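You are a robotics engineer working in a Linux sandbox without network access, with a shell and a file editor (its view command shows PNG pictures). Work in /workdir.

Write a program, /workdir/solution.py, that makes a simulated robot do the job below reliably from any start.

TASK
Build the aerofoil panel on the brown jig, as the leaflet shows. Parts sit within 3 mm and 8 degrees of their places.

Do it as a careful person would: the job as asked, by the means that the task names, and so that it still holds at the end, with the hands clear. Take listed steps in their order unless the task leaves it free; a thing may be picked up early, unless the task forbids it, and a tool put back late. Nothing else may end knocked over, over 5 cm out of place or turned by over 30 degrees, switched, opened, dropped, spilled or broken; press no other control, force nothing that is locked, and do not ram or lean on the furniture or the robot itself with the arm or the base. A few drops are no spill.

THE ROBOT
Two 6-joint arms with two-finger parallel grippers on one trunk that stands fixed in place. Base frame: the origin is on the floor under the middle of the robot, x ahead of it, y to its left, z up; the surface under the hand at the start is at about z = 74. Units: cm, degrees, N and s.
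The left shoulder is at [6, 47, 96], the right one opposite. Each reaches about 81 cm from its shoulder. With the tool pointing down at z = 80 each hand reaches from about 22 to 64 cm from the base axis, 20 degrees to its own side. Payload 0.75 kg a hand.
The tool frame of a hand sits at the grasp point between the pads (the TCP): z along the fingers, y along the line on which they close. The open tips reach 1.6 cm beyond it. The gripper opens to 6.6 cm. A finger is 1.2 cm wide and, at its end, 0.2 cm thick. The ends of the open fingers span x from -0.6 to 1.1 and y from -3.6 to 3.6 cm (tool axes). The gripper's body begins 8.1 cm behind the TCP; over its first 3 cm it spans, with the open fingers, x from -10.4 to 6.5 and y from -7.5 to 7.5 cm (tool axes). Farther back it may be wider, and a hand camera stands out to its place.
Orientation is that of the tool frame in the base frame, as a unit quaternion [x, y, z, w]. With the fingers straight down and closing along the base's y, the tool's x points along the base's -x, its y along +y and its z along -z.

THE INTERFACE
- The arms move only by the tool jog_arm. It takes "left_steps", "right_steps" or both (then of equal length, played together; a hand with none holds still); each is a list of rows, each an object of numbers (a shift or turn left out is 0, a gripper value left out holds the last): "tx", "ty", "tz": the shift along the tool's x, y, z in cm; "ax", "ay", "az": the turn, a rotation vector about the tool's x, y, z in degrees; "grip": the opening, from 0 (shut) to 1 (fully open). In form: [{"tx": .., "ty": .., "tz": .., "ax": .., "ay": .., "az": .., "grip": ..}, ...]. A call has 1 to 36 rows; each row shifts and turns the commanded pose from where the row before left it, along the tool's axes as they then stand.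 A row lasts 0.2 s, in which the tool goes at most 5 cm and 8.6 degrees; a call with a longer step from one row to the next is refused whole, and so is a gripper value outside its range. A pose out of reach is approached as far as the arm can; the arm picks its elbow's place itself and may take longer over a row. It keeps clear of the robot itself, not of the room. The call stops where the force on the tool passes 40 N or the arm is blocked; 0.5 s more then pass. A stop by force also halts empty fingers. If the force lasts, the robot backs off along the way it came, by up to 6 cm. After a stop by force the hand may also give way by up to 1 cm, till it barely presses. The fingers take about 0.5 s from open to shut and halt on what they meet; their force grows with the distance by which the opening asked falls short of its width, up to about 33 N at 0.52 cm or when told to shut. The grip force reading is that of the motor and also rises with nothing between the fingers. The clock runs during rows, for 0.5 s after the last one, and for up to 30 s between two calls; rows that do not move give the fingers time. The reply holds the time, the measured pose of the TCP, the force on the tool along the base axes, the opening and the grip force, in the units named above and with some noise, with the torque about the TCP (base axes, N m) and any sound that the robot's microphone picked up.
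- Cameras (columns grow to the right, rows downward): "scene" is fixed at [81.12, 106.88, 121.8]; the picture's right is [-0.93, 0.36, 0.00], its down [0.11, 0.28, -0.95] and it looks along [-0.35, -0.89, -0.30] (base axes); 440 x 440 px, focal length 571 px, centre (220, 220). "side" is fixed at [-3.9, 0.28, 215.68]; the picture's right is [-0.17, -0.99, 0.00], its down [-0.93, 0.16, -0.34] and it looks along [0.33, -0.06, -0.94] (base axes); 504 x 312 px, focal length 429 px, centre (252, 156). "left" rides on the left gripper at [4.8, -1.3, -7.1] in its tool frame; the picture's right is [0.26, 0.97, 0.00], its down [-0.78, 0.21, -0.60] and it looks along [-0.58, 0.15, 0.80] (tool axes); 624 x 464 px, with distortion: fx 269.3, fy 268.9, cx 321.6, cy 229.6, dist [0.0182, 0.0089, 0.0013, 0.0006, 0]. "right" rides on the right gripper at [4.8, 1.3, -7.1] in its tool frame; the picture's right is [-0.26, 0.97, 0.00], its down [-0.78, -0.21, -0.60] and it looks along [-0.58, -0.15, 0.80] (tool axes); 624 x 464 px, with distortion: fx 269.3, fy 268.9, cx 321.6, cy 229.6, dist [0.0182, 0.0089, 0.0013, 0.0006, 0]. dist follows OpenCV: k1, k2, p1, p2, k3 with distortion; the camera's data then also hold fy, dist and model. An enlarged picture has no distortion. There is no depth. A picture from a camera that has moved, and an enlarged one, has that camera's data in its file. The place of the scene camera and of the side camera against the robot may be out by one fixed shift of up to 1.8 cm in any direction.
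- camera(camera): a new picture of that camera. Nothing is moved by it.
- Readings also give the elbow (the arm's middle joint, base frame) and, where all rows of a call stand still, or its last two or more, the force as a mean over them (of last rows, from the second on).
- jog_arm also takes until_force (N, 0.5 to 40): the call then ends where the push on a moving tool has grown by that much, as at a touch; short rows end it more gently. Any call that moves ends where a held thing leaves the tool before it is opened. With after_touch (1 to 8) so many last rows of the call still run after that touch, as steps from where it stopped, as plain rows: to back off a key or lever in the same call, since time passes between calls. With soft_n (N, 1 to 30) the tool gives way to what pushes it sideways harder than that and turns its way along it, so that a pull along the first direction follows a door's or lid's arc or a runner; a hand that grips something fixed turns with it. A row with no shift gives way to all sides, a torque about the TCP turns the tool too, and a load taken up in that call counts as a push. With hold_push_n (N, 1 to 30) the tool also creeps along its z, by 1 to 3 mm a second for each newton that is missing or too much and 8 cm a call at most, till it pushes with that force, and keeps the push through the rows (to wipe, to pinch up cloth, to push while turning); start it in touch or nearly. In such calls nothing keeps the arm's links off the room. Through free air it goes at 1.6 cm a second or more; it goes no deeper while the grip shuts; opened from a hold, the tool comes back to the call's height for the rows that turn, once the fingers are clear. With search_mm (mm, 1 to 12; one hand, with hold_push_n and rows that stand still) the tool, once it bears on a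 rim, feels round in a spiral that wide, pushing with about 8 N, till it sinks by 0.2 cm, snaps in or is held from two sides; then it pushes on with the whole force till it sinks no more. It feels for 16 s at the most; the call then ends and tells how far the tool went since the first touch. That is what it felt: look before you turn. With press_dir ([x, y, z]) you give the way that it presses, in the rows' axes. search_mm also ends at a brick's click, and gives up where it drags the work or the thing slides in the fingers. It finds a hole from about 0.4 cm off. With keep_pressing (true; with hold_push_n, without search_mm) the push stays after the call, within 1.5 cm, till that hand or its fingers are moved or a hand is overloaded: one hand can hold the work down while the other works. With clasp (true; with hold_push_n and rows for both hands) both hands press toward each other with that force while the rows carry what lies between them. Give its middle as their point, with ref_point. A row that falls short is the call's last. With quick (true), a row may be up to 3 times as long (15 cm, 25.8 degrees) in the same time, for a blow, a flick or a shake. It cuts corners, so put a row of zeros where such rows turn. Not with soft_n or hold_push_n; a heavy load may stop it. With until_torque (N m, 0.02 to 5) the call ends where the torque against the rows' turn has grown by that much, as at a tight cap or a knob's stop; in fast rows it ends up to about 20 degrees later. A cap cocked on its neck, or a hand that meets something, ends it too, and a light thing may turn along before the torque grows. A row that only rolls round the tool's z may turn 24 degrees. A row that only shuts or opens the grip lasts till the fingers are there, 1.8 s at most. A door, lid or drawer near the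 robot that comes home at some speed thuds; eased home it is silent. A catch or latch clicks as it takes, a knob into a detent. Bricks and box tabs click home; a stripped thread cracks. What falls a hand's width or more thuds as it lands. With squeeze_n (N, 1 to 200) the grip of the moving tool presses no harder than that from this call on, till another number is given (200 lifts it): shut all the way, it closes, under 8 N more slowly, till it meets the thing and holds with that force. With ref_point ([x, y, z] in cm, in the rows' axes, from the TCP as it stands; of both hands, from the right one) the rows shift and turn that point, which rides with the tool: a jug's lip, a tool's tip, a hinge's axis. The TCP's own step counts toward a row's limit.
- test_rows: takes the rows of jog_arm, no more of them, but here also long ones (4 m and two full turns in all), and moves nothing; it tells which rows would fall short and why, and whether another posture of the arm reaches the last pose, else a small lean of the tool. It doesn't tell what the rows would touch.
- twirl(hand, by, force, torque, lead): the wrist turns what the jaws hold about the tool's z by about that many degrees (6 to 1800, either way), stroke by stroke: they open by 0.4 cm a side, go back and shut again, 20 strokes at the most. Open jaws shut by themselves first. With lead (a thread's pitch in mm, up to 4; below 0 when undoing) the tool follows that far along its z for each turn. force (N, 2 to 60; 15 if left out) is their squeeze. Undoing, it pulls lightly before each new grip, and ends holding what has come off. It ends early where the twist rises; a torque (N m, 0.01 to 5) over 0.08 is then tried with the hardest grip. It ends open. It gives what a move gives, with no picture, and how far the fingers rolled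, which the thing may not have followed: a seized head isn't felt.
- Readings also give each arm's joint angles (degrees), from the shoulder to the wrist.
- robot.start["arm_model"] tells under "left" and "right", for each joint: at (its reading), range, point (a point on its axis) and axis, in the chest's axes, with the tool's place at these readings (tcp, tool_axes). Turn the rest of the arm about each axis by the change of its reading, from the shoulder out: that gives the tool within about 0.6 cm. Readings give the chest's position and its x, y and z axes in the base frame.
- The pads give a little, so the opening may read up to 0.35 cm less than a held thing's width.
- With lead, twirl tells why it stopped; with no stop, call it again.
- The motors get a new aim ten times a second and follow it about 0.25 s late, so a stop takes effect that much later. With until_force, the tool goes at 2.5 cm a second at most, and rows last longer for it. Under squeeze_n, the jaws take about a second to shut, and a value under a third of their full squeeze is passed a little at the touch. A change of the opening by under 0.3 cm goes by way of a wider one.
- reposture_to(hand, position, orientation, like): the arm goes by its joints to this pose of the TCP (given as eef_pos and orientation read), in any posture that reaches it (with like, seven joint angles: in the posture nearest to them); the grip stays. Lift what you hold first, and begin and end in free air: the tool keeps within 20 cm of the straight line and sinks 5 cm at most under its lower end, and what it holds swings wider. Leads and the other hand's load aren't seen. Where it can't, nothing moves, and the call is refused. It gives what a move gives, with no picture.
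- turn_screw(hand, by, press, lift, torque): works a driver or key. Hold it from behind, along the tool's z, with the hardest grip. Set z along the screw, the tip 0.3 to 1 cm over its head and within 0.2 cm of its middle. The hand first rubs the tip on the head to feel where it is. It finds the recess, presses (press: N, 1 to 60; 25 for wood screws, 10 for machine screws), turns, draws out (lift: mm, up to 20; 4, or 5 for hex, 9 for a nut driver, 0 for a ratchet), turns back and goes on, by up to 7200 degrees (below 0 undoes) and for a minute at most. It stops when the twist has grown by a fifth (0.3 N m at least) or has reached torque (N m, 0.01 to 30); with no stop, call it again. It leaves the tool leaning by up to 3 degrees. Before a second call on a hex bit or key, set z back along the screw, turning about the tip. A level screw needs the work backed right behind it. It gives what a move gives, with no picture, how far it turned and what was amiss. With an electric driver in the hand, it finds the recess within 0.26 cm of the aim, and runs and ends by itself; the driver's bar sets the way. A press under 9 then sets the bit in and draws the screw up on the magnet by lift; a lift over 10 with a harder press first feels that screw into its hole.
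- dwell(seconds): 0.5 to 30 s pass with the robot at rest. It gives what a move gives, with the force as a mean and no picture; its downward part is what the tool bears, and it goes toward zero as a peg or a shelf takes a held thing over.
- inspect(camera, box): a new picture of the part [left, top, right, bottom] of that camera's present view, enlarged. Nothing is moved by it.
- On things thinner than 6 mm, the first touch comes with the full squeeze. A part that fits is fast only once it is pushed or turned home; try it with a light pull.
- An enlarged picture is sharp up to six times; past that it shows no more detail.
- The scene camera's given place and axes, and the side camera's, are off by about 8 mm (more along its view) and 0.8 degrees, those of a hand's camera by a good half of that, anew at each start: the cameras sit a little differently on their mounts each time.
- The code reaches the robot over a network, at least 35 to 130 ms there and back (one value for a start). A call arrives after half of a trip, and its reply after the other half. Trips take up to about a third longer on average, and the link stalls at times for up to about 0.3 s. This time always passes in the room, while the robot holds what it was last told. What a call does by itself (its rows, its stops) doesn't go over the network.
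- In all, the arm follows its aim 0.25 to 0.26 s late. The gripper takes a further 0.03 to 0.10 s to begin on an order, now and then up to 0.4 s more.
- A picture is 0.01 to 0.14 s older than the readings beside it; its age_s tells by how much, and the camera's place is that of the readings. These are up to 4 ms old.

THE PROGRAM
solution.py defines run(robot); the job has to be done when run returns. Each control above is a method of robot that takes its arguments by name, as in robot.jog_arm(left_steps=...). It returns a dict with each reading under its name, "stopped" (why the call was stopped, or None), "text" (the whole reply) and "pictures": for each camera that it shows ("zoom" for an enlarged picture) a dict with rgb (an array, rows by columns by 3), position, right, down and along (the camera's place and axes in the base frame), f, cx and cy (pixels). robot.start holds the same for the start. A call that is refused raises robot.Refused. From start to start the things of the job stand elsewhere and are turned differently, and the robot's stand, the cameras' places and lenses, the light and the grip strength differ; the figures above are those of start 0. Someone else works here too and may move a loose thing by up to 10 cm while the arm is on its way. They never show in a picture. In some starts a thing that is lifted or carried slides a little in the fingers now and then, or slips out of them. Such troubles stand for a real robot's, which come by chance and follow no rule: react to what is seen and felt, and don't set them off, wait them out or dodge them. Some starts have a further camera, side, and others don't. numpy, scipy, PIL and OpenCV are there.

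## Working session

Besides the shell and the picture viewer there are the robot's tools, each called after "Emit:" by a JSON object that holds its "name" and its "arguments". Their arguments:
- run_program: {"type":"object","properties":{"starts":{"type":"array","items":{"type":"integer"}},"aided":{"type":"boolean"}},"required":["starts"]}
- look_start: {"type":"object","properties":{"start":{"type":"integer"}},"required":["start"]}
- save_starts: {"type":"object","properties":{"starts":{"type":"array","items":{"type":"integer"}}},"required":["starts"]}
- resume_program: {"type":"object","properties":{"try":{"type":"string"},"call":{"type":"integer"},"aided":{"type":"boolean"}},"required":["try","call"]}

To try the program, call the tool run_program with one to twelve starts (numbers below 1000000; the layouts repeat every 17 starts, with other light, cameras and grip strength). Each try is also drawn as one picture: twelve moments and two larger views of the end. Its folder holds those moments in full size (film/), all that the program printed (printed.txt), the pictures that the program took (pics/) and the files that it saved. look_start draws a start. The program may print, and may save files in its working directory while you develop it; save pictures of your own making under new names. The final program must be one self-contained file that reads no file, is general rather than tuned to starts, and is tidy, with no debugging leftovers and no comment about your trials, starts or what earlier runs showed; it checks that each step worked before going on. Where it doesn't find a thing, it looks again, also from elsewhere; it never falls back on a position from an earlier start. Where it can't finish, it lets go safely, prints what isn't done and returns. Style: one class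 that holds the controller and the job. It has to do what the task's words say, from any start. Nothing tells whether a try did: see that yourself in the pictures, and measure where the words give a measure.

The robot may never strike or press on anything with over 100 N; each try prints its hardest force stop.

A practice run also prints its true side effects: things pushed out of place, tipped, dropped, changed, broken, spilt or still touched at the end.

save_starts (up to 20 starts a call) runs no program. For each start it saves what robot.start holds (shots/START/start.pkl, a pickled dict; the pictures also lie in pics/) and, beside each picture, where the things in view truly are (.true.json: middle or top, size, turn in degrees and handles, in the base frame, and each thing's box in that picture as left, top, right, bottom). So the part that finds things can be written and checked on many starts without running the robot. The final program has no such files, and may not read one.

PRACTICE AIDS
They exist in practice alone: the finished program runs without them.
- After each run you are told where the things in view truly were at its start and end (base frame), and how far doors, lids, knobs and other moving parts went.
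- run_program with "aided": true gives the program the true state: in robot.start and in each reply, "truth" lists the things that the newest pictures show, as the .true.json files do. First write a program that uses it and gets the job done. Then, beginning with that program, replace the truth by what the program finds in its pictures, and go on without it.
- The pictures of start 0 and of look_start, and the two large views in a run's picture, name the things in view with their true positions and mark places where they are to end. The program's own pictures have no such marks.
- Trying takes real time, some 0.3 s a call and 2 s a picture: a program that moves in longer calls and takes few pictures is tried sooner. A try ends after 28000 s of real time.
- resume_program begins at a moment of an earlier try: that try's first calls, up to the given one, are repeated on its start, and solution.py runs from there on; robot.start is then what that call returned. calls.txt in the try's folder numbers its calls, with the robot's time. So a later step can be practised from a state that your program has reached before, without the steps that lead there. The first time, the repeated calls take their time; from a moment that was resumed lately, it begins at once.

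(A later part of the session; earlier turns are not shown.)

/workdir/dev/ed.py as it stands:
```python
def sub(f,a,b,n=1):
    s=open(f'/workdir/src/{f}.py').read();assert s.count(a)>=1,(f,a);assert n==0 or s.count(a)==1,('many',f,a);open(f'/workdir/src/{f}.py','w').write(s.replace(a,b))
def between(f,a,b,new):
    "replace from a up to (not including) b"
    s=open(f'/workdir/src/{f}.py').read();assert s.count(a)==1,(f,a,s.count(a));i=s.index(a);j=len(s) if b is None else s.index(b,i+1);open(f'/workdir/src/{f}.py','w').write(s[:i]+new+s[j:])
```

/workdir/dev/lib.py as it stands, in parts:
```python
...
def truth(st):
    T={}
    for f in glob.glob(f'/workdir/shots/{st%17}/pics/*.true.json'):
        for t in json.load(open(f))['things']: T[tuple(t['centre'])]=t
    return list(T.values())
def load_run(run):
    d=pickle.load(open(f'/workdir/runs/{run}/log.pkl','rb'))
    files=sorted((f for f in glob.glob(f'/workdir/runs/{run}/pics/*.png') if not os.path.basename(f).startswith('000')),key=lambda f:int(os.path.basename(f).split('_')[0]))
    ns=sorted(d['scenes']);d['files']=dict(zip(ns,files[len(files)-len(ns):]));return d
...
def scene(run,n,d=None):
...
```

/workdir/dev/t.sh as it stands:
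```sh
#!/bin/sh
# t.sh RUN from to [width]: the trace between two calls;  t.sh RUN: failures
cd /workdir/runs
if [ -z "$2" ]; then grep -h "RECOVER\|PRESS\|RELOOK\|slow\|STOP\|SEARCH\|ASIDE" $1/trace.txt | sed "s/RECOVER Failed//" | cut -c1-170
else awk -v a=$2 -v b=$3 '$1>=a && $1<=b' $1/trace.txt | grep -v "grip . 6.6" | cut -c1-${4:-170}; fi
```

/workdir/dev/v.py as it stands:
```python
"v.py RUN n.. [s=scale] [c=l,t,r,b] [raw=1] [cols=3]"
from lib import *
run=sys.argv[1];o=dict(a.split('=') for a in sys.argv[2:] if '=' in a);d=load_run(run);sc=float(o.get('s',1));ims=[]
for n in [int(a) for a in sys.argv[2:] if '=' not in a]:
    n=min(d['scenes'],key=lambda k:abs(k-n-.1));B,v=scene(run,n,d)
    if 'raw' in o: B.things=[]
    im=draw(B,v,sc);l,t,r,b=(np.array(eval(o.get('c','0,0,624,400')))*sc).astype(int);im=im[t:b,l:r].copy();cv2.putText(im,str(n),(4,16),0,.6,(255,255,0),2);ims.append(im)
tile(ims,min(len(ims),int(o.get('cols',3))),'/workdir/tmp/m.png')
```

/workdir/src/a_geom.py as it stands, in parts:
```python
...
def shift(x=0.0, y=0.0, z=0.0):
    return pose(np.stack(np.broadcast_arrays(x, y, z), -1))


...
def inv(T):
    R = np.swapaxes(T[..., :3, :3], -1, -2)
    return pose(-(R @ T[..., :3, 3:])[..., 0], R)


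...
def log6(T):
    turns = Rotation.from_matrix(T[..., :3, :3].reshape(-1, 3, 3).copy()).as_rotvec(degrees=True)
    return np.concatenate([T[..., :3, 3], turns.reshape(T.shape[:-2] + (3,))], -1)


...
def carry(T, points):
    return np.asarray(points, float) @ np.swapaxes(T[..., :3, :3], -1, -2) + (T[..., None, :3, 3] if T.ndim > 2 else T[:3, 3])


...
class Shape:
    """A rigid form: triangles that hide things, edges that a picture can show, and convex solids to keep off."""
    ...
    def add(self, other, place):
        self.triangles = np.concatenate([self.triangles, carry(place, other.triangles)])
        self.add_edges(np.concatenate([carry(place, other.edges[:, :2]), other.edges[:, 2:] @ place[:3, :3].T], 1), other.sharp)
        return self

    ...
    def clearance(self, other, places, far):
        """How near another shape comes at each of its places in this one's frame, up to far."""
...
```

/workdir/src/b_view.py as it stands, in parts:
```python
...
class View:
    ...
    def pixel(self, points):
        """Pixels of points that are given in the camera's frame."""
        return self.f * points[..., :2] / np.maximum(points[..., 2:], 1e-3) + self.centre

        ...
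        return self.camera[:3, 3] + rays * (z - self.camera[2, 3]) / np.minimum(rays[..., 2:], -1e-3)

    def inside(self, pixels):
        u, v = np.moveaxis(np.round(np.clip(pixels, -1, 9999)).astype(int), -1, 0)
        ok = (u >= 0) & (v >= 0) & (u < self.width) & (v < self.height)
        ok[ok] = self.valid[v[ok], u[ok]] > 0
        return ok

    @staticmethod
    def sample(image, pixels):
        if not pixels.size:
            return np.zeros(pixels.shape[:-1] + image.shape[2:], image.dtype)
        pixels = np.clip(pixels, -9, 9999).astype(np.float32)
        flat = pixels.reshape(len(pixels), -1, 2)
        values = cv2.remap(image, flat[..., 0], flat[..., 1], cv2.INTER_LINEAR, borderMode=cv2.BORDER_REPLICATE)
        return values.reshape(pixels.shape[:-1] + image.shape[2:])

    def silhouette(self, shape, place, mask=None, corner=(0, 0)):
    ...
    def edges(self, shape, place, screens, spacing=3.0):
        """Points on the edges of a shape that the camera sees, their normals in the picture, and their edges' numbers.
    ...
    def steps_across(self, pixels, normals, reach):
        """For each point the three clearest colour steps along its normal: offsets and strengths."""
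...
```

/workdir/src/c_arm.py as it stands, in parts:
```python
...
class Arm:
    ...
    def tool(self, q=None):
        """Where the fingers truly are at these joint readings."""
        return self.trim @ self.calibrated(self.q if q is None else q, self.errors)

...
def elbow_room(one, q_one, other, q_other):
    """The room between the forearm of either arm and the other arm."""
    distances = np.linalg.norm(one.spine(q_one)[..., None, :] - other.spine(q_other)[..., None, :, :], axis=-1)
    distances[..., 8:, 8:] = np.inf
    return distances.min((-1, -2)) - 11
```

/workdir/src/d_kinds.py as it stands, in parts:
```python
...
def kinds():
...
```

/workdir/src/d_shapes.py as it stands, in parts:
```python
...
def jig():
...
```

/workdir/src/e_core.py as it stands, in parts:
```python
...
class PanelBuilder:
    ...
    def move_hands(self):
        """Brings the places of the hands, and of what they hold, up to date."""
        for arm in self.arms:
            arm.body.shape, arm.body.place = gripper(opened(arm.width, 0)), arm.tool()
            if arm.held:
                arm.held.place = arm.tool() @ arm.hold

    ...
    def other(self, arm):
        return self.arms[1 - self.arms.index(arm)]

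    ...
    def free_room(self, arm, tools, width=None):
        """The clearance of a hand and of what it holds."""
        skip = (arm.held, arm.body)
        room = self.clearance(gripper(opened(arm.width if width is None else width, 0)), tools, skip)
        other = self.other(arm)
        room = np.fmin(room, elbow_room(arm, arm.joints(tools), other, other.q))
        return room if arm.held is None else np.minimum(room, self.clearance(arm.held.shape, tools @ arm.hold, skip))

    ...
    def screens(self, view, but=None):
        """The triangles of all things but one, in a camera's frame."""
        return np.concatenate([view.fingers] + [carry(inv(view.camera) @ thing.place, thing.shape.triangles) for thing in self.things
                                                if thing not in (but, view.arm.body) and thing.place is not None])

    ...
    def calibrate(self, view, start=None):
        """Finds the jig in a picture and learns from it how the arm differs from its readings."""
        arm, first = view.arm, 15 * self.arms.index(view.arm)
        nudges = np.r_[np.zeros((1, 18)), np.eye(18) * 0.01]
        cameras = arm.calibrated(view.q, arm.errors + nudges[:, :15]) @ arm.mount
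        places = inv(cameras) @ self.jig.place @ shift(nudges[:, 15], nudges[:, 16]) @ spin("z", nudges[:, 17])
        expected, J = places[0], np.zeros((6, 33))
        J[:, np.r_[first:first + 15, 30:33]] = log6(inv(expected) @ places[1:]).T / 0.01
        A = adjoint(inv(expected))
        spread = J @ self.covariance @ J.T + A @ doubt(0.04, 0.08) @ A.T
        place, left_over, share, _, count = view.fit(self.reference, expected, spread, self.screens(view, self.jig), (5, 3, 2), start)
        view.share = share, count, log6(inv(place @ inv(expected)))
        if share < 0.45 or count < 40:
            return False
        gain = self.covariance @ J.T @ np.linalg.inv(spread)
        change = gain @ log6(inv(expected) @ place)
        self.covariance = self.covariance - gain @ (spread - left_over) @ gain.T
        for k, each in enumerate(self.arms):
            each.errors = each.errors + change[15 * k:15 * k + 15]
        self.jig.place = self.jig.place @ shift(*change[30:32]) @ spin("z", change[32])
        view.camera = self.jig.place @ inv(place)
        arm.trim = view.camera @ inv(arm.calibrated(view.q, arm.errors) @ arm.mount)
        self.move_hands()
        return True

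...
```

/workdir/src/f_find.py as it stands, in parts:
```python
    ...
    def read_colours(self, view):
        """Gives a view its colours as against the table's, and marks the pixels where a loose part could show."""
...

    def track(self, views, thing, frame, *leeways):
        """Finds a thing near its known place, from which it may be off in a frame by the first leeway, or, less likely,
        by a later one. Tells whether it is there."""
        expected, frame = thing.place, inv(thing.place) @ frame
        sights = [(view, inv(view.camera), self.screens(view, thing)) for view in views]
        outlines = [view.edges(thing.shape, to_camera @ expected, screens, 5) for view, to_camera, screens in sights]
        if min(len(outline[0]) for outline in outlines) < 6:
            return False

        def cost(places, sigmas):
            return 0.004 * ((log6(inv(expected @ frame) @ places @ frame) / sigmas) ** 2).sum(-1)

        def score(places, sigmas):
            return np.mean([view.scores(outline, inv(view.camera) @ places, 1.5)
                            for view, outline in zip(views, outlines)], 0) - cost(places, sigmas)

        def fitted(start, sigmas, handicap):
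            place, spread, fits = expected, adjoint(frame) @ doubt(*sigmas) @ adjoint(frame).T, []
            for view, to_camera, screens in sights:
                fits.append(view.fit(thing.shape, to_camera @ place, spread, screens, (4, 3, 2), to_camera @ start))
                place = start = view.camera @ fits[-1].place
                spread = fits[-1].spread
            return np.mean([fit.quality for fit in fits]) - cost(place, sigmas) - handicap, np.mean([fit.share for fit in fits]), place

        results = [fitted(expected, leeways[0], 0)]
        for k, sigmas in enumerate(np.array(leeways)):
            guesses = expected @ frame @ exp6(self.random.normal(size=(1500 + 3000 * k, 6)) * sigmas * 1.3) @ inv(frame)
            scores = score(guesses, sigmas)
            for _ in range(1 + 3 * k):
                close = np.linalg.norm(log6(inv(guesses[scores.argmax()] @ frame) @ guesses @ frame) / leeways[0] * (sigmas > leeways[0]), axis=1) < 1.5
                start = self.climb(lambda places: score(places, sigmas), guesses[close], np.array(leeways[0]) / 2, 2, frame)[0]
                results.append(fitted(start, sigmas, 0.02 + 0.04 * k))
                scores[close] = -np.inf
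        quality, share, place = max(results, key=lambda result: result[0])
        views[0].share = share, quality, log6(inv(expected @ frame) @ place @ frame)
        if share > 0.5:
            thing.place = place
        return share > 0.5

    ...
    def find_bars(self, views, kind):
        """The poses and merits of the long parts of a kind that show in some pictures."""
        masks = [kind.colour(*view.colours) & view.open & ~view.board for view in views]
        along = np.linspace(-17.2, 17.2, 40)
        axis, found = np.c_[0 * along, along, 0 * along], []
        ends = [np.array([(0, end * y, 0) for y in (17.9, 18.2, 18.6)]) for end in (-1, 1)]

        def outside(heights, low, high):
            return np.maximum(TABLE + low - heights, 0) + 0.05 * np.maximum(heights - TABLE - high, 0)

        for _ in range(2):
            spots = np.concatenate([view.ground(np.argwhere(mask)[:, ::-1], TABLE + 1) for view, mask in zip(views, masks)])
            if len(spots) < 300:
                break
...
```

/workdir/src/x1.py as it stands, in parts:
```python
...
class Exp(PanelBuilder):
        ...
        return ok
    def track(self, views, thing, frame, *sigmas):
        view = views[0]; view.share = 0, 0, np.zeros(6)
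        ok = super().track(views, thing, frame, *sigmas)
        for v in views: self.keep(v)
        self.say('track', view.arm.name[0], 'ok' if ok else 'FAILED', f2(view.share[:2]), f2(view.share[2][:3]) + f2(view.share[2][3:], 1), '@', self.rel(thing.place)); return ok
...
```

View /workdir/tmp/m.png

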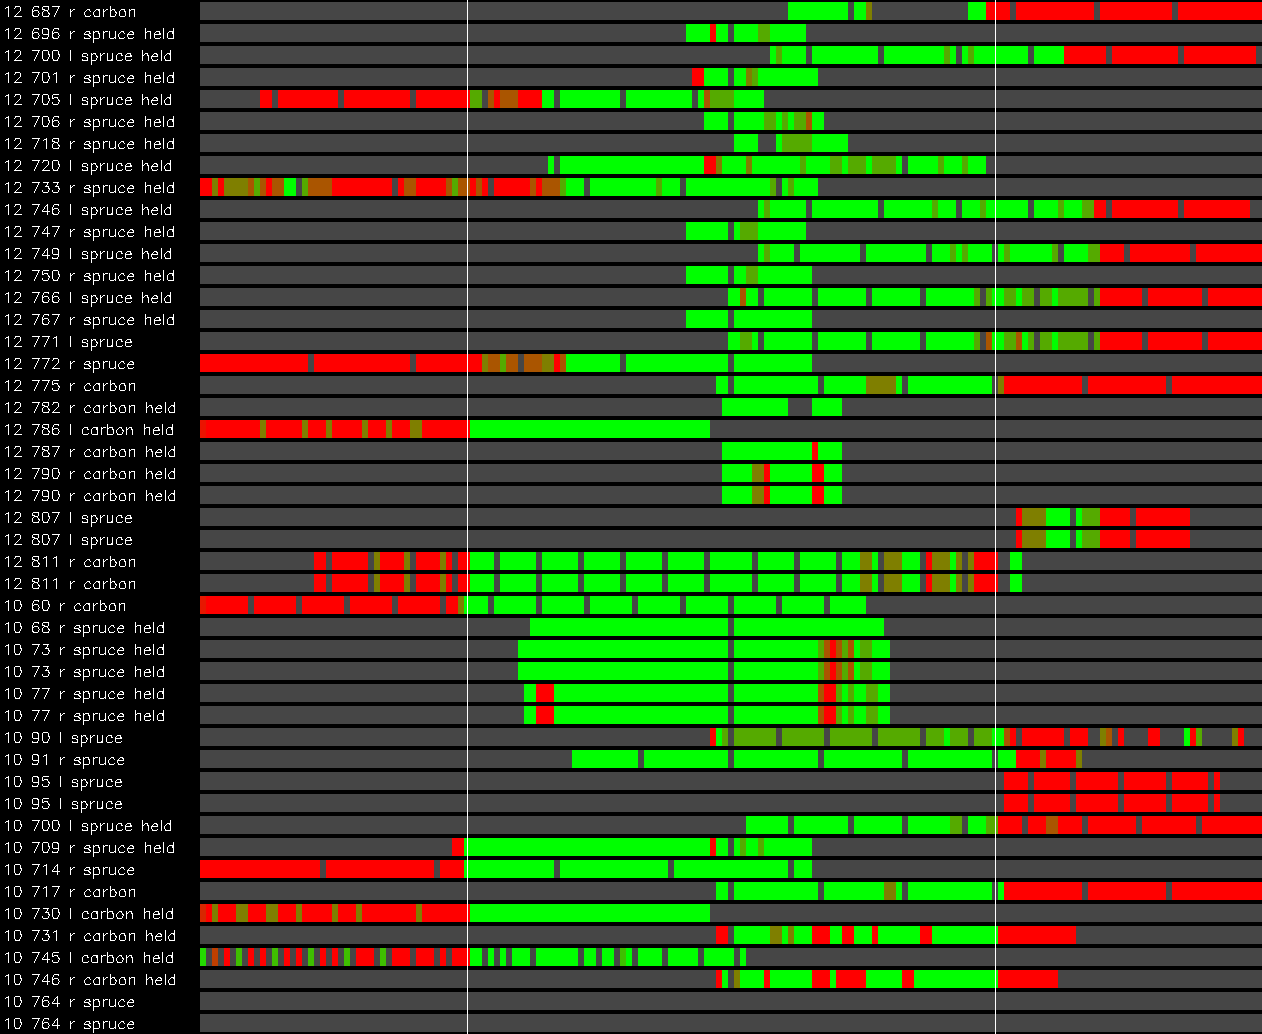

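```bash
cd /workdir; dev/t.sh 027_start9 760 790 125 | grep -v "steady\|grip"; dev/t.sh 027_start6 720 765 125 | grep -v "steady"; cd dev; python v.py 027_start9 776 781 cols=2; cp ../tmp/m.png ../tmp/a.png; python v.py 027_start6 729 749 cols=2; cat > cat.py <<'P'
from PIL import Image
a,b=Image.open('../tmp/a.png'),Image.open('../tmp/m.png');m=Image.new('RGB',(max(a.width,b.width),a.height+b.height));m.paste(a,(0,0));m.paste(b,(0,a.height));m.save('../tmp/m.png')
P
python cat.py
```

```text
 762   track r ok [1.00 .92] [-.01 -.02 -1.11][.0 .9 -.1] @ [-17.25 6.51 4.54][.0 -1.5 -179.6]
 762  INSERT right 
 767   track l ok [.79 .70] [-.99 -.03 -.08][-.2 -.4 -.2] @ [2.81 1.31 3.88][-.4 .6 -179.8]
 767  INSERT right 
 772   track l ok [.81 .72] [-.79 -.01 .02][-.1 -.5 -.2] @ [2.55 1.31 3.61][.5 1.2 -179.5]
 772  HAND_OVER right tip[-.0 -13.8 -.4] z[.0 .0 -1.0] cam[-.0 1.0 .0]
 772   slow route 2.8
 774   track r ok [1.00 .96] [-.00 -.01 .01][-.0 .9 -.1] @ [-17.79 17.93 15.37][-11.3 15.0 151.8]
 776   track l FAILED [.36 .42] [.59 .07 .36][-.0 .5 .2] @ [-17.77 17.98 15.40][-11.3 14.8 151.9]
 776  RECOVER Failed('the second hand does not see the part')
 778  track r ok [1.00 .93] [-.00 -.01 .02][-.0 1.3 -.1] @ [-17.64 18.17 20.18][-11.1 15.1 151.3]
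 778  HAND_OVER right tip[-.0 -13.8 -.2] z[.0 .3 -1.0] cam[-.0 1.0 .3]
 780   track r ok [.97 .91] [-.00 -.01 -.00][-.1 1.0 -.1] @ [-17.40 9.24 26.87][-27.1 17.0 133.5]
 782   track l FAILED [.29 .31] [.05 -1.11 .09][.2 .1 .4] @ [-17.40 9.23 26.89][-27.1 17.0 133.5]
 782  RECOVER Failed('the second hand does not see the part')
 783  track r ok [.97 .91] [-.00 -.01 -.00][-.1 1.0 -.1] @ [-17.40 9.23 26.89][-27.1 17.0 133.5]
 783  HAND_OVER right tip[-.0 -13.8 -.4] z[.0 .0 -1.0] cam[-.0 1.0 .0]
 785   track r ok [.92 .89] [-.00 -.01 -.01][-.1 .8 -.1] @ [-15.99 9.86 24.58][-54.8 .6 95.4]
 787   track l FAILED [.47 .54] [-.11 -.63 .00][.1 -.1 -.6] @ [-16.01 9.83 24.50][-54.8 .7 95.4]
 787  RECOVER Failed('the second hand does not see the part')
 788  track r ok [.94 .88] [-.00 -.01 -.00][-.1 .8 -.1] @ [-16.01 9.83 24.50][-54.8 .7 95.4]
 788  HAND_OVER right tip[-.0 -13.8 -.4] z[.0 .0 -1.0] cam[-.0 1.0 .0]
 790   track r ok [1.00 .97] [-.00 -.01 .01][-.1 .8 -.2] @ [-12.48 4.40 28.09][-59.1 -3.2 82.2]
 723   track l ok [.72 .66] [1.05 .01 -.18][.0 -.9 -.0] @ [2.91 1.11 3.61][-.2 -1.6 -179.6]
 723  HAND_OVER right tip[-.0 -9.2 -.2] z[.0 .3 -1.0] cam[-.0 -1.0 -.3]
 725   track r ok [.99 .95] [-.02 .01 .07][.0 -.5 -.1] @ [-17.18 -.99 18.60][-23.8 -9.6 -144.7]
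 727   track l ok [.71 .58] [-.11 .08 -.10][.1 -.9 .6] @ [-17.12 -1.06 18.93][-23.4 -10.9 -145.0]
 735   grip l 0 -> 0.0 25.2
 736   grip l 2.2 -> 2.2 0.2
 737  RECOVER Failed('the fingers did not close on a part')
 738  track r ok [.99 .94] [-.01 .01 .08][.0 -.3 -.1] @ [-17.37 -1.05 18.73][-23.9 -9.5 -144.5]
 738  HAND_OVER right tip[-.0 -13.8 -.4] z[.0 .0 -1.0] cam[-.0 -1.0 -.0]
 740   track r ok [1.00 .92] [.01 -.00 .08][-.0 3.0 -.6] @ [-18.70 8.63 27.04][26.6 17.5 -131.7]
 741   STOP ['left hand out of reach, approached as far as the arm can: row 6 (row 6: the arm would meet the other arm; short
 741  RECOVER Failed('the left arm did not finish a move: out of reach')
 743  track r ok [.99 .92] [.01 .00 .08][-.0 1.3 -.1] @ [-20.59 9.36 30.73][25.4 15.9 -131.2]
 744  STOP ['left hand out of reach, approached as far as the arm can: row 4 (row 4: the arm would meet the other arm; short 
 744  HAND_OVER right tip[-.0 -13.8 -.4] z[.0 .0 -1.0] cam[-.0 1.0 .0]
 746   track r ok [.96 .92] [.00 .00 .09][-.0 -.0 -.1] @ [-15.63 1.44 24.30][33.1 -14.5 -108.3]
 749   track l FAILED [.17 .21] [-.53 -.82 -.32][.2 -.4 -.5] @ [-15.63 1.32 24.33][33.1 -14.5 -108.2]
 749  RECOVER Failed('the second hand does not see the part')
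 750  track r ok [.99 .93] [.00 .00 .09][-.0 -.4 -.1] @ [-15.61 1.33 24.30][33.4 -14.9 -108.2]
 750  HAND_OVER right tip[-.0 -9.2 -.2] z[.0 .3 -1.0] cam[-.0 -1.0 -.3]
 752   track r ok [.95 .82] [-.00 .00 .07][-.0 -1.3 -.0] @ [-17.45 11.55 22.78][11.4 -9.7 167.8]
 752   slow route 1.8
 754   track l ok [.72 .57] [-.11 .19 -.11][.1 -.7 .7] @ [-17.28 11.46 23.08][11.3 -8.7 167.1]
 757   grip l 0 -> 0.0 25.4
 758   grip l 2.2 -> 2.2 0.0
 759  RECOVER Failed('the fingers did not close on a part')
 760  track r ok [.95 .84] [.00 .00 .09][-.0 -1.5 -.1] @ [-17.28 11.63 22.81][11.3 -9.7 167.6]
 760  HAND_OVER right tip[-.0 -9.2 -.2] z[.0 .3 -1.0] cam[-.0 1.0 .3]
 762   track r ok [.99 .94] [-.02 .01 .06][-.0 -1.3 -.3] @ [-18.53 13.29 22.91][56.4 -2.7 -134.1]
 764   track l FAILED [.40 .23] [-.01 -.18 .05][.0 -.0 .1] @ [-18.57 13.26 22.95][56.4 -2.6 -134.0]
 764  RECOVER Failed('the second hand does not see the part')
 765  track r ok [.99 .94] [-.03 .01 .06][-.0 -1.6 -.4] @ [-18.55 13.25 22.93][56.5 -3.0 -134.0]
 765  HAND_OVER right tip[-.0 -9.2 -.2] z[.0 .3 -1.0] cam[-.0 -1.0 -.3]
```

View /workdir/tmp/m.png

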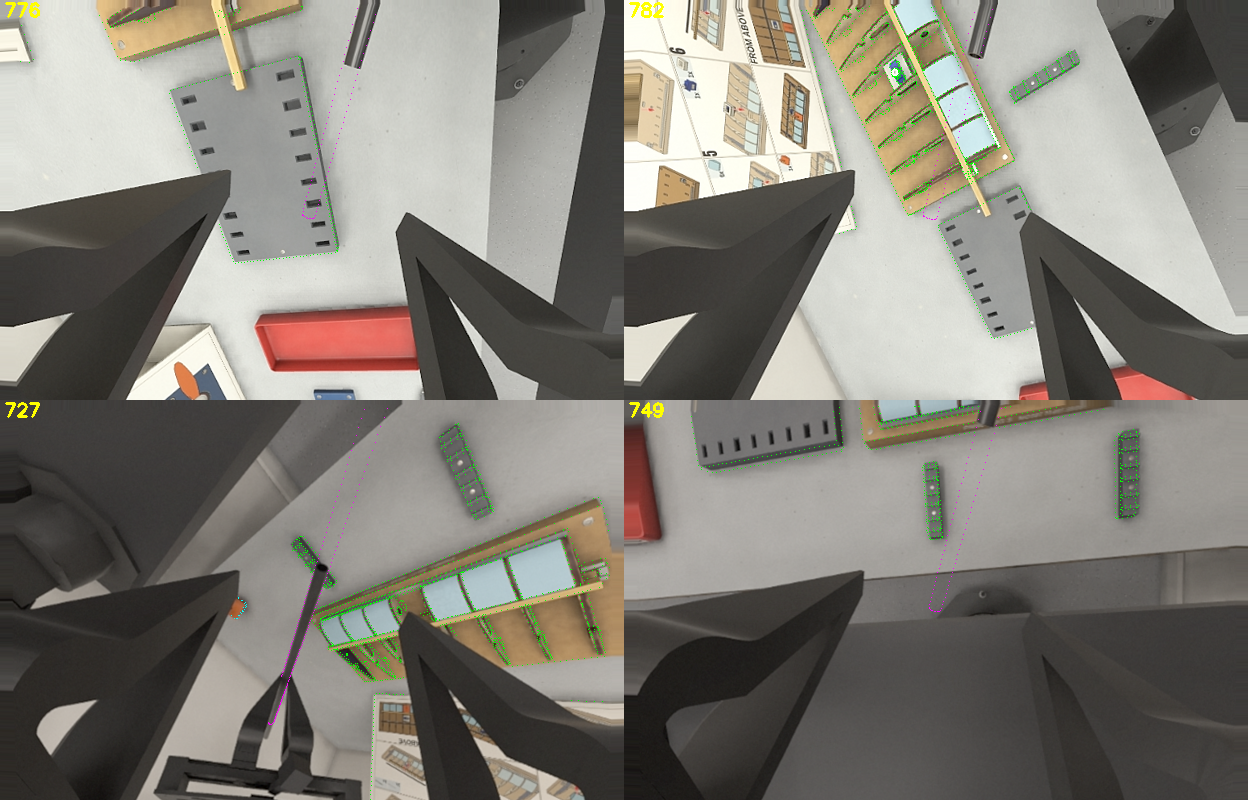

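```bash
cd /workdir/dev; python - <<'P'
from ed import *
between('f_find','    def track(self','        sights = [','''    def track(self, views, thing, frame, *leeways):
        """Finds a thing near its known place, and a long part also farther along its length. Tells whether it is there."""
        quality, share, place = self.match(views, thing, thing.place, frame, leeways)
        if thing.kind.long and share > 0.3:
            by, gain = self.lengthwise(views, thing, place)
            if gain > 0.8:
                shifted = self.match(views, thing, place @ shift(y=by), frame, leeways[:1])
                if shifted[0] + 0.1 * (gain - 1) > quality:
                    quality, share, place = shifted
        views[0].share = share, quality, log6(inv(frame) @ place @ inv(thing.place) @ frame)
        if share > 0.5:
            thing.place = place
        return share > 0.5

    def lengthwise(self, views, thing, place):
        """The shift along a long part that lays it where its edges show, and over how many more cm they then do."""
        stretched, votes = Shape().add(thing.shape, np.diag([1, 2, 1, 1])), np.zeros(177)
        for view in views:
            seen_at = inv(view.camera) @ place
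            points, normals, _ = view.edges(stretched, seen_at, self.screens(view, thing), 2)
            if len(points):
                offsets, strengths = view.steps_across(view.pixel(carry(seen_at, points)), normals, 2)
                found, bins = ((abs(offsets) < 1.3) & (strengths > 0.06)).any(1), np.round(points[:, 1] / 0.4).astype(int) + 88
                votes += 0.4 * np.bincount(bins, 2.0 * found - 1, 177) / np.maximum(np.bincount(bins, minlength=177), 1)
        shifts = 0.4 * np.arange(-44, 45)
        gains = np.convolve(votes, np.ones(89), "valid") - 0.15 * abs(shifts)
        return shifts[gains.argmax()], gains.max() - gains[44]

    def match(self, views, thing, expected, frame, leeways):
        """The quality, the share of edges found and the place of a thing that may be off an expected place, in a frame,
        by the first leeway, or, less likely, by a later one."""
        frame = inv(expected) @ frame
''')
sub('f_find','''< 6:
            return False
''','''< 6:
            return 0.0, 0.0, expected
''')
between('f_find','        quality, share, place = max(results','    @staticmethod\n    def contrast','''        return max(results, key=lambda result: result[0])

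''')
sub('f_find','for y in (17.9, 18.2, 18.6)])','for y in (17.9, 18.3, 18.8, 19.5, 20.5, 22, 23.5)])')
P
cat > b9.py <<'P'
from lib import *
for st in eval(sys.argv[1]):
    run=glob.glob(f'/workdir/runs/02[67]_start{st}')[0].split('/')[-1];d=load_run(run);ns=sorted(d['scenes'])
    cand=[n for n in ns if 36<n<=62];r=[n for n in cand if d['scenes'][n]['arm']=='right' and d['scenes'][n]['fixtures']['rack'] is not None];l=[n for n in ns if n<r[0] and d['scenes'][n]['arm']=='left'][-3]
    views=[]
    for n in (l,r[5]):
        B,v=scene(run,n,d);B.read_colours(v);views.append(v)
    J=B.jig.place;tr=truth(st);out=[]
    for k in ('spruce spar','carbon tube'):
        for t in B.find_bars(views,B.kinds[k]):
            c=t.place[:3,3];e=min((c-np.array(x['centre']) for x in tr if x['name']==k),key=np.linalg.norm)
            out.append(f'{k[0]} {t.merit:.2f} {np.round(e,1)}')
    print(st,' | '.join(out))
P
python b9.py "range(1,13)"; cd ..; dev/t.sh 027_start12 605 632 125; dev/t.sh 027_start5 612 630 125
```

```text
1 s 1.95 [-0.5  0.   0.1] | s 1.73 [-0.4 -0.1 -0. ] | c 1.76 [-0.5  0.  -0. ] | c 1.09 [21.5 34.  -0.3]
2 s 1.91 [-0.6  0.3  0.2] | s 1.83 [-0.6  0.4 -0. ] | c 1.75 [-0.6  0.4 -0. ] | c 1.64 [ 7.1 39.1  0.4]
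3 s 1.82 [0.1 0.  0. ] | s 1.75 [0.2 0.  0. ] | c 1.73 [0.1 0.  0. ]
4 s 1.95 [0.3 0.1 0. ] | s 1.81 [0.4 0.1 0.1] | c 1.73 [0.2 0.1 0.1] | c 1.63 [ 3.2 -0.2 -1.6]
5 s 1.93 [-0.1 -0.  -0. ] | s 1.83 [-0.1 -0.   0.1] | c 1.71 [-0.1  0.  -0. ] | c 1.10 [21.9 32.  -0.6]
6 s 1.94 [0.  0.  0.1] | s 1.82 [0.  0.1 0.1] | c 1.70 [0.  0.1 0. ]
7 s 1.82 [-0.6 -0.2 -0. ] | s 1.81 [-0.4 -0.2  0.1] | c 1.76 [-0.6 -0.3 -0. ] | c 1.62 [ 2.3 -0.7 -1.5]
8 s 1.83 [0.2 0.5 0.1] | s 1.81 [0.4 0.5 0.1] | c 1.66 [0.2 0.5 0. ] | c 1.08 [ -6.5 -57.6   0. ]
9 s 1.83 [0.1 0.  0. ] | s 1.67 [-0.   0.1  0.2] | c 1.72 [0.  0.3 0.1] | c 1.48 [ 3.  -0.3 -1.4]
10 s 1.89 [-0.5  0.2 -0.1] | s 1.81 [-0.4 -0.   0.1] | c 1.74 [-0.5  0.   0. ]
11 s 1.95 [ 0.1  0.5 -0.2] | s 1.80 [0.2 0.5 0.1] | c 1.73 [ 0.1  0.5 -0.1]
12 s 1.83 [ 0.1 -0.   0.1] | s 1.84 [-0.  0.  0.] | c 1.73 [ 0.1  0.1 -0.1]
 613   lower [-.16 -.01 2.64 s-0.3] [-.04 -.11 2.39 s-0.1] [.07 -.10 1.87 s-0.2] [.07 .01 1.50 s-0.1] [.10 .15 1.47 s0.2] [-.
 614   track r ok [.73 .52] [-.06 -.01 .03][.2 -2.9 .1] @ [-.18 .05 -.03][-.9 .3 -.1]
 614   misfit [.07 -.01]
 615   grip r 3.9 -> 4.27 14.1
 616   STOP ['stops so far: 1, the hardest at 40 N', 'stopped in row 4 (right hand): the force on the tool passed its limit a
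 616  RECOVER Failed('the right arm did not finish a move: stopped in row 4 (right hand): the force on the tool passed its li
 617  STOP ['stops so far: 2, the hardest at 40 N', 'stopped in row 4 (right hand): the force on the tool passed its limit at
 617  PICK right tip[.0 .0 .9] z[-.3 .0 -1.0] cam[-1.0 .0 .3]
 621   again 1.70 [-.02 -.29 .30 -1.51 .21 -.20]
 622   steady 0 [.20 .03 .43] [.3 -.2 .1]
 624   steady 1 [-.02 .02 .04] [-.2 .1 -.1]
 625   grip r 0 -> 4.79 23.5
 626   grip r 5.5 -> 5.49 0.0
 627  RECOVER Failed('the fingers did not close on a part')
 627  PICK right tip[-.0 -.8 .6] z[.0 .0 -1.0] cam[-.0 1.0 .0]
 630   again 1.53 [-.00 -.19 .21 -.16 .19 .29]
 631   steady 0 [.06 -.03 .43] [-.3 -.1 -.2]
 619   lower [.09 -.02 3.12 s-0.1] [-.07 -.08 2.70 s-0.0] [.01 .10 2.43 s0.0] [.07 .10 2.13 s0.1] [-.02 .01 1.61 s0.0] [-.00 
 620   track r ok [.84 .67] [-.04 -.01 -.05][.1 -1.9 .1] @ [-.18 .01 -.05][-.9 -.0 .0]
 620   misfit [.03 -.02]
 621   grip r 3.9 -> 4.27 16.4
 622   STOP ['stops so far: 1, the hardest at 40 N', 'stopped in row 5 (right hand): the force on the tool passed its limit a
 622  RECOVER Failed('the right arm did not finish a move: stopped in row 5 (right hand): the force on the tool passed its li
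 623  STOP ['stops so far: 1, the hardest at 40 N', 'stopped in row 6 (right hand): the held thing left the tool; the command
 623  PICK right tip[.0 .0 .9] z[-.3 .0 -1.0] cam[-1.0 .0 .3]
 627   again 1.83 [.00 .00 .00 .00 .00 .00]
 627  RECOVER Failed('a tray is not where it was')
 627  SEARCH tray 1
 629  note tray 1.80 [-.25 .01 -.03][.2 -.3 .3] True
 629  PICK right tip[-.0 -.8 .6] z[.0 .0 -1.0] cam[-.0 1.0 .0]
```

```bash
cd /workdir; dev/t.sh 027_start7 312 326 125 | grep -v "steady\|grip"; dev/t.sh 027_start9 190 199 125| grep -v "steady\|grip"; cd dev; cat > r1.py <<'P'
from lib import *
run,n=sys.argv[1],int(sys.argv[2]);d=load_run(run);k=max(x for x in d['scenes'] if x<=n);B,v=scene(run,k,d)
snap=d['snaps'][max(i for i,s in d['snaps'].items() if s['n']<=n)]
for a,s in zip(B.arms,snap['arms']):
    a.errors=s['errors'];a.q=[x for x in d['log'] if x['n']<=n and x['arm']==a.name][-1]['q']
B.move_hands()
for a in B.arms:
    print(a.name,a.q,a.tool()[:3,3],a.tool()[:3,2],a.held and a.held.kind.name,'room',B.free_room(a,a.tool()[None]),'elbow',elbow_room(a,a.q,B.other(a),B.other(a).q))
    for t in B.things:
        if t is not a.body and t is not a.held and t.place is not None:
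            c=t.shape.clearance(a.body.shape,(inv(t.place)@a.tool())[None],3)[0]
            if c<3: print('   ',B.things.index(t),t.kind and t.kind.name,c)
P
python r1.py 027_start7 323; python r1.py 027_start9 195;  python r1.py 027_start6 741
```

```text
 313   track l ok [.83 .64] [.01 -.01 .03][.0 2.0 -.0] @ [-1.31 28.94 5.01][1.1 1.1 .4]
 313  HAND_OVER left tip[-.1 .0 1.1] z[.0 .0 -1.0] cam[-1.0 .0 -.0]
 315   track l ok [.76 .60] [-.01 .00 .10][.2 1.5 -.5] @ [-25.38 1.46 20.17][-31.4 -7.2 7.1]
 317   track r ok [.86 .74] [-.14 -.28 -.03][-1.0 .2 -.0] @ [-25.25 1.26 20.35][-30.5 -6.9 7.2]
 323   slow route 3.3
 323  RECOVER Failed('the left arm has no free way')
 324  track r ok [.93 .84] [.05 .00 -.15][.2 .0 .3] @ [-25.42 1.40 20.31][-31.7 -7.1 6.9]
 324  INSERT right 
 324   slow route 3.1
 324  RECOVER Failed('the left arm has no free way')
 325  track r ok [.94 .82] [.05 .01 -.15][.2 .0 .3] @ [-25.42 1.40 20.31][-31.7 -7.1 6.9]
 325  INSERT right 
 325   slow route 3.2
 325  RECOVER Failed('the left arm has no free way')
 326  track r ok [.93 .82] [.05 .01 -.15][.2 .1 .3] @ [-25.42 1.40 20.31][-31.7 -7.0 6.9]
 326  INSERT right 
 326   slow route 3.2
 326  RECOVER Failed('the left arm has no free way')
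 195   slow route 3.2
 195  RECOVER Failed('the left arm has no free way')
 196  track r ok [.94 .81] [-.00 -.02 -.04][-.6 .5 -.1] @ [-20.61 15.01 21.29][12.5 -23.0 7.5]
 196  INSERT right 
 196   slow route 3.2
 196  RECOVER Failed('the left arm has no free way')
 197  track r ok [.94 .82] [-.00 -.02 -.05][-.6 .4 -.1] @ [-20.61 15.01 21.30][12.6 -23.1 7.4]
 197  INSERT right 
 197   slow route 1.8
right [ 67.06  30.84  64.98 -18.68 106.71  58.06] [ 28.19 -10.61  98.58] [ 0.15 -0.5  -0.85] None room [0.72] elbow 7.475661080891101
    10 plywood rib 0.7227099262788608
left [ -99.23   39.4    58.07   62.3    79.21 -126.54] [ 14.6  -10.15 101.22] [ 0.82 -0.23 -0.52] plywood rib room [0.72] elbow 7.475661080891101
right [65.8  25.09 67.9  -2.71 72.91 53.03] [28.11  1.38 99.86] [ 0.14  0.22 -0.97] None room [1.5] elbow 15.834837532699737
    8 plywood rib 2.3583214989618466
left [-102.69   42.22   65.64   64.38  102.54   75.39] [14.14 -0.79 98.07] [ 0.91  0.22 -0.36] plywood rib room [1.5] elbow 15.834837532699737
right [ 57.57  14.78  79.14  -5.49  61.38 106.23] [ 35.18  -4.21 103.36] [ 0.3   0.29 -0.91] carbon tube room [-1.49] elbow 6.444039772248047
    7 None -1.4877541811617263
left [-62.31  17.05  69.2   -8.99  86.7   -5.99] [ 25.21   3.83 105.13] [-0.05 -0.18 -0.98] None room [-1.49] elbow 6.444039772248047
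    6 None -1.4877541811617334
    27 carbon tube -0.12500904127226364
```

```bash
cd /workdir; for s in 5 10 8; do awk '/=== 20/{f=1} f' runs/027_start$s/trace.txt | grep "track\|misfit\|PRESS\|RELOOK" | awk '/misfit/{print p, $3,$4; p=""; next} /track/{p=$1" "$4" "$5" "$6" "$7" "$8" "$9" "$10" "$11" @"$13" "$14; next} {print $2}' | awk '!($(NF-1)+0<0 ) ' | awk '{a=$(NF-1); gsub(/\[/,"",a); b=$NF; gsub(/\]/,"",b); if (NF<3 || a+0>0.17 || b+0>0.12 || $2!="ok") print}' | head -32; echo; done;  dev/t.sh 027_start10 770 792 140 | grep -v "steady\|grip"
```

```text
893 ok [.77 .64] [-.03 .00 .16][1.0 .5 -.2] @[-.03 2.30 [.05 .23]
PRESS
RELOOK
908 ok [.81 .68] [-.09 -.04 .12][.3 .9 .2] @[-.09 -2.34 [.10 .25]
PRESS
RELOOK
921 FAILED [.00 .00] [.00 .00 .00][.0 .0 .0] @[-6.00 9.20 [.00 .00]
RELOOK
924 ok [1.00 .88] [-.00 .02 .07][-.4 2.7 -.6] @[-6.00 -13.78 [.08 .16]
924 ok [.88 .75] [.01 .02 .24][-1.4 -2.1 -.5] @[-5.99 .02 [.08 .31]
PRESS
RELOOK

807 ok [.78 .66] [-.03 .09 .11][1.5 1.3 -.5] @[-.03 2.39 [.12 .28]
PRESS
RELOOK

1098 ok [.78 .67] [-.06 -.01 .08][1.0 .5 .1] @[-.06 -2.31 [.07 .16]
1098 ok [.83 .63] [-.07 -.14 .24][.3 -.1 -.1] @[-.07 16.06 [.18 .26]
PRESS
RELOOK
1110 ok [.99 .88] [-.44 .07 .05][-.3 .7 .1] @[-6.44 4.67 [.43 .08]
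RELOOK
1113 ok [1.00 .93] [-.37 .10 -.02][-.3 -.3 .2] @[-6.37 4.70 [.40 -.01]
RELOOK
1115 ok [1.00 .93] [-.37 .09 -.01][-.2 -.5 -.0] @[-6.37 4.69 [.39 .01]
RELOOK
1117 ok [1.00 .88] [-.30 .09 -.09][-.4 .1 -.1] @[-6.30 4.69 [.32 -.07]
1117 FAILED [.00 .00] [.00 .00 .00][.0 .0 .0] @[-.20 .00 [.00 .00]
RELOOK
1119 ok [.90 .72] [-.09 .01 .22][-.6 .6 -.2] @[-.29 .01 [.09 .23]
PRESS
RELOOK
1132 ok [.80 .64] [.05 .04 .06][-.3 -.3 -.4] @[-3.24 .04 [.16 .16]
 [.32 -.07]
RELOOK
1134 ok [1.00 .93] [-.36 .08 -.05][-.4 -.2 .1] @[-6.36 4.68 [.38 -.04]
RELOOK
1136 ok [.99 .90] [-.41 .08 .08][-.4 .0 -.2] @[-6.41 4.68 [.43 .09]
RELOOK
1138 ok [.79 .71] [-.44 .06 .08][-1.1 4.4 -.8] @[-6.44 4.66 [.37 .22]
PRESS
RELOOK
1150 ok [1.00 .91] [-.46 .11 .06][-.0 2.2 -.1] @[-6.46 4.71 [.42 .13]
 [.42 .13]
RELOOK
1152 ok [.83 .75] [-.40 .05 .03][-.7 3.4 -.4] @[-6.40 4.65 [.34 .14]
RELOOK
1154 ok [.99 .91] [-.36 .05 -.07][-.3 .3 .1] @[-6.36 4.65 [.36 -.06]

 780   lower [.00 .11 3.11 s0.2] [-.00 -.06 2.67 s0.2] [-.07 .12 2.38 s0.3] [.02 -.14 1.94 s0.2] [.09 -.01 1.53 s0.2] [-.00 .02 1.18 s0.3] [
 781   track r ok [.73 .72] [-.04 -.04 .06][-.2 1.9 .2] @ [-5.94 .09 -.09][.1 .8 -.2]
 781   misfit [.12 -.06]
 785   track r ok [.85 .77] [.05 .00 .29][-.2 -.5 .2] @ [-5.95 .00 .29][-.2 -.5 .2]
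 785   misfit [.05 .30]
 785   PRESS pitot block
```

```bash
cd /workdir; grep -h -A1 "track.*@ \[-6\.[0-9]* 4\.[5-7][0-9]* -*\.[0-9]*\]" runs/027_start8/trace.txt | head -6 | cut -c1-120; dev/t.sh 027_start8 955 1030 125 | grep -v "steady\|grip"; dev/t.sh 027_start8 1168 1200 125 | grep -v "steady\|grip"
```

```text
 728   track r ok [1.00 .92] [-.04 .02 .07][-.0 2.1 .1] @ [-6.04 4.62 .07][-.0 2.1 .1]
 728   misfit [.03 .14]
--
1110  track l ok [.99 .88] [-.44 .07 .05][-.3 .7 .1] @ [-6.44 4.67 .05][-.3 .7 .1]
1110  misfit [.43 .08]
--
 964   track r ok [.97 .88] [-.03 -.02 -.11][-.1 -2.4 .1] @ [-24.16 1.63 18.43][-54.9 -27.8 139.4]
 964  INSERT right 
 969   track l ok [.92 .71] [-.13 -.00 -.17][.3 -2.2 .2] @ [-3.37 .57 4.41][.4 .1 -179.9]
 972   track l ok [.91 .70] [.03 -.03 -.07][.3 -1.9 .2] @ [-3.12 -.13 3.91][.3 -.2 -179.8]
 982   lower [-.15 .16 1.23 s-0.2] [-.07 -.04 .87 s-0.1] [.22 -.10 .68 s0.1] [.21 -.02 .64 s0.5] [.19 .04 .64 s0.9]
 984   track l ok [.95 .75] [.08 .01 -.29][.3 -3.1 .2] @ [-3.19 -.05 2.88][-.9 -2.7 180.0]
 984   misfit [.11 1.19]
 985   rub 0.3 [-.09 .13 -.06]
 985   lower 
 987   track l ok [.94 .75] [.01 .01 -.26][.3 -3.1 .5] @ [-3.22 .14 2.82][-1.2 -2.9 179.9]
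 987   misfit [.16 1.17]
 988   rub 0.5 [.02 .07 -.16]
 988   lower 
 990   track l ok [.95 .76] [.07 .02 -.33][.2 -5.0 .4] @ [-3.24 .14 2.70][.7 5.5 -179.6]
 990   misfit [.22 1.56]
 993   track l ok [.92 .71] [-.17 -.01 -.16][.2 -4.1 .5] @ [-3.25 .50 4.09][.5 3.7 -179.8]
 997   track l ok [.93 .70] [-.03 -.02 -.11][.2 -4.0 .4] @ [-3.25 -.15 3.87][-.1 .1 -179.9]
1003   lower [.03 -.00 1.05 s-0.1] [.04 .15 .84 s0.1] [.08 -.06 .44 s0.1] [.06 -.16 .05 s0.1]
1005   track l ok [.94 .75] [-.29 -.01 -.11][-.1 -5.2 .3] @ [-3.26 .18 2.13][-.3 1.4 -179.6]
1005   misfit [.24 .20]
1010   track l ok [.94 .68] [.04 -.02 -.07][.4 -.9 .2] @ [-3.25 -.02 2.13][.4 -.9 .2]
1010   misfit [.11 .04]
1010  === 18 carbon tube 0.0
1010  PICK right tip[.0 4.6 -.4] z[.0 .0 -1.0] cam[-.0 -1.0 -.0]
1013   track r ok [.97 .97] [-.02 -.00 -.06][-.3 -.0 -.0] @ [-17.14 -.04 -.27][-.5 .0 -.1]
1013   again 1.69 [-.02 -.00 -.06 -.32 -.01 -.03]
1023   track r ok [.96 .95] [.00 -.00 .02][-.0 -.0 -.1] @ [-17.38 -.12 4.69][-.8 .2 .0]
1023  INSERT right 
1028   track l ok [.88 .79] [.08 -.00 -.14][-.0 -1.0 .3] @ [2.79 .19 3.85][-22.8 1.4 178.4]
1168  track r ok [.99 .89] [-.37 .09 .05][-.5 -.2 -.3] @ [-6.37 4.69 .05][-.5 -.2 -.3]
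1168  misfit [.40 .07]
1168  RECOVER Failed('the foam block does not sit in its place')
1168  misfit [.40 .07]
1168  RELOOK foam block
1170  track r ok [1.00 .92] [-.36 .13 -.00][-.1 -.1 .1] @ [-6.36 4.73 -.00][-.1 -.1 .1]
1170  misfit [.39 -.00]
1170  RELOOK foam block
1172  track r ok [1.00 .92] [-.35 .11 .04][-.2 -.0 -.2] @ [-6.35 4.71 .04][-.2 -.0 -.2]
1172  misfit [.38 .04]
1172  RELOOK foam block
1174  track r ok [.99 .91] [-.32 .05 -.08][-.7 .3 -.0] @ [-6.32 4.65 -.08][-.7 .3 -.0]
1174  misfit [.33 -.06]
1174  RELOOK foam block
1176  track r ok [.95 .76] [-.26 .15 -.05][.7 -.1 -.0] @ [-6.26 4.75 -.05][.7 -.1 -.0]
1176  misfit [.30 -.03]
1176  RECOVER Failed('the foam block does not sit in its place')
1176  misfit [.30 -.03]
1176  RELOOK foam block
1178  track r ok [1.00 .92] [-.28 .14 -.06][.1 -.0 -.1] @ [-6.28 4.74 -.06][.1 -.0 -.1]
1178  misfit [.31 -.06]
1178  RELOOK foam block
1180  track r ok [1.00 .93] [-.34 .12 -.01][-.2 -.4 .0] @ [-6.34 4.72 -.01][-.2 -.4 .0]
1180  misfit [.38 .00]
1180  RELOOK foam block
1182  track r ok [.97 .84] [-.41 .11 .07][-.7 .8 -.1] @ [-6.41 4.71 .07][-.7 .8 -.1]
1182  misfit [.42 .09]
1182  RELOOK foam block
1184  track r ok [.98 .85] [-.32 .22 -.03][2.3 -.9 .6] @ [-6.32 4.82 -.03][2.3 -.9 .6]
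1184  misfit [.39 .04]
1184  RECOVER Failed('the foam block does not sit in its place')
1184  misfit [.39 .04]
1184  RELOOK foam block
1186  track r ok [1.00 .94] [-.35 .10 -.01][-.2 -.2 .2] @ [-6.35 4.70 -.01][-.2 -.2 .2]
1186  misfit [.38 -.00]
1186  RELOOK foam block
1188  track r ok [1.00 .90] [-.27 .12 -.06][-.3 -.1 -.1] @ [-6.27 4.72 -.06][-.3 -.1 -.1]
1188  misfit [.31 -.06]
1188  RELOOK foam block
1190  track r ok [1.00 .93] [-.34 .12 -.01][-.2 -.5 .0] @ [-6.34 4.72 -.01][-.2 -.5 .0]
1190  misfit [.37 .01]
1190  RELOOK foam block
1192  track r ok [1.00 .93] [-.28 .14 -.06][-.1 -.2 -.1] @ [-6.28 4.74 -.06][-.1 -.2 -.1]
1192  misfit [.32 -.05]
1192  RECOVER Failed('the foam block does not sit in its place')
1192  misfit [.32 -.05]
1192  RELOOK foam block
1194  track r ok [.99 .89] [-.36 .08 .05][-.9 -.4 -.4] @ [-6.36 4.68 .05][-.9 -.4 -.4]
1194  misfit [.39 .07]
1194  RELOOK foam block
1196  track r ok [.98 .89] [.08 .08 -.30][-.1 -3.0 .0] @ [-5.92 4.68 -.30][-.1 -3.0 .0]
1196  misfit [.08 -.21]
```

```bash
cd /workdir/dev; for th in 0.55 0.7; do sed -i "s/(bright < -0\.[0-9]*) & (abs(warm) < 0.25)/(bright < -$th) \& (abs(warm) < 0.25)/" ../src/d_kinds.py; sed "s/for k in ('spruce spar','carbon tube')/for k in ('carbon tube',)/; s/{np.round(e,1)}/{np.linalg.norm(e):.1f}/" b9.py > b10.py; python b10.py "range(1,13)" | paste -sd';' ; done
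```

```text
1 c 1.70 0.5 | c 0.81 42.8;2 c 1.73 0.7 | c 1.64 39.9;3 c 1.71 0.1;4 c 1.73 0.3;5 c 1.65 0.2 | c 1.06 38.5;6 c 1.70 0.1 | c 0.99 39.5;7 c 1.78 0.7 | c 1.34 2.6;8 c 1.67 0.5;9 c 1.74 0.3 | c 0.98 39.0;10 c 1.71 0.5;11 c 1.68 0.6 | c 0.89 40.6;12 c 1.71 0.1
1 c 1.59 0.5;2 c 1.67 0.7 | c 1.63 39.8;3 c 1.67 0.1;4 c 1.71 0.3;5 c 1.59 0.3;6 c 1.62 0.0;7 c 1.74 0.7;8 c 1.59 0.5 | c 0.73 40.3;9 c 1.69 0.3 | c 1.15 55.0;10 c 1.60 0.5;11 c 1.61 0.5;12 c 1.60 0.9
```

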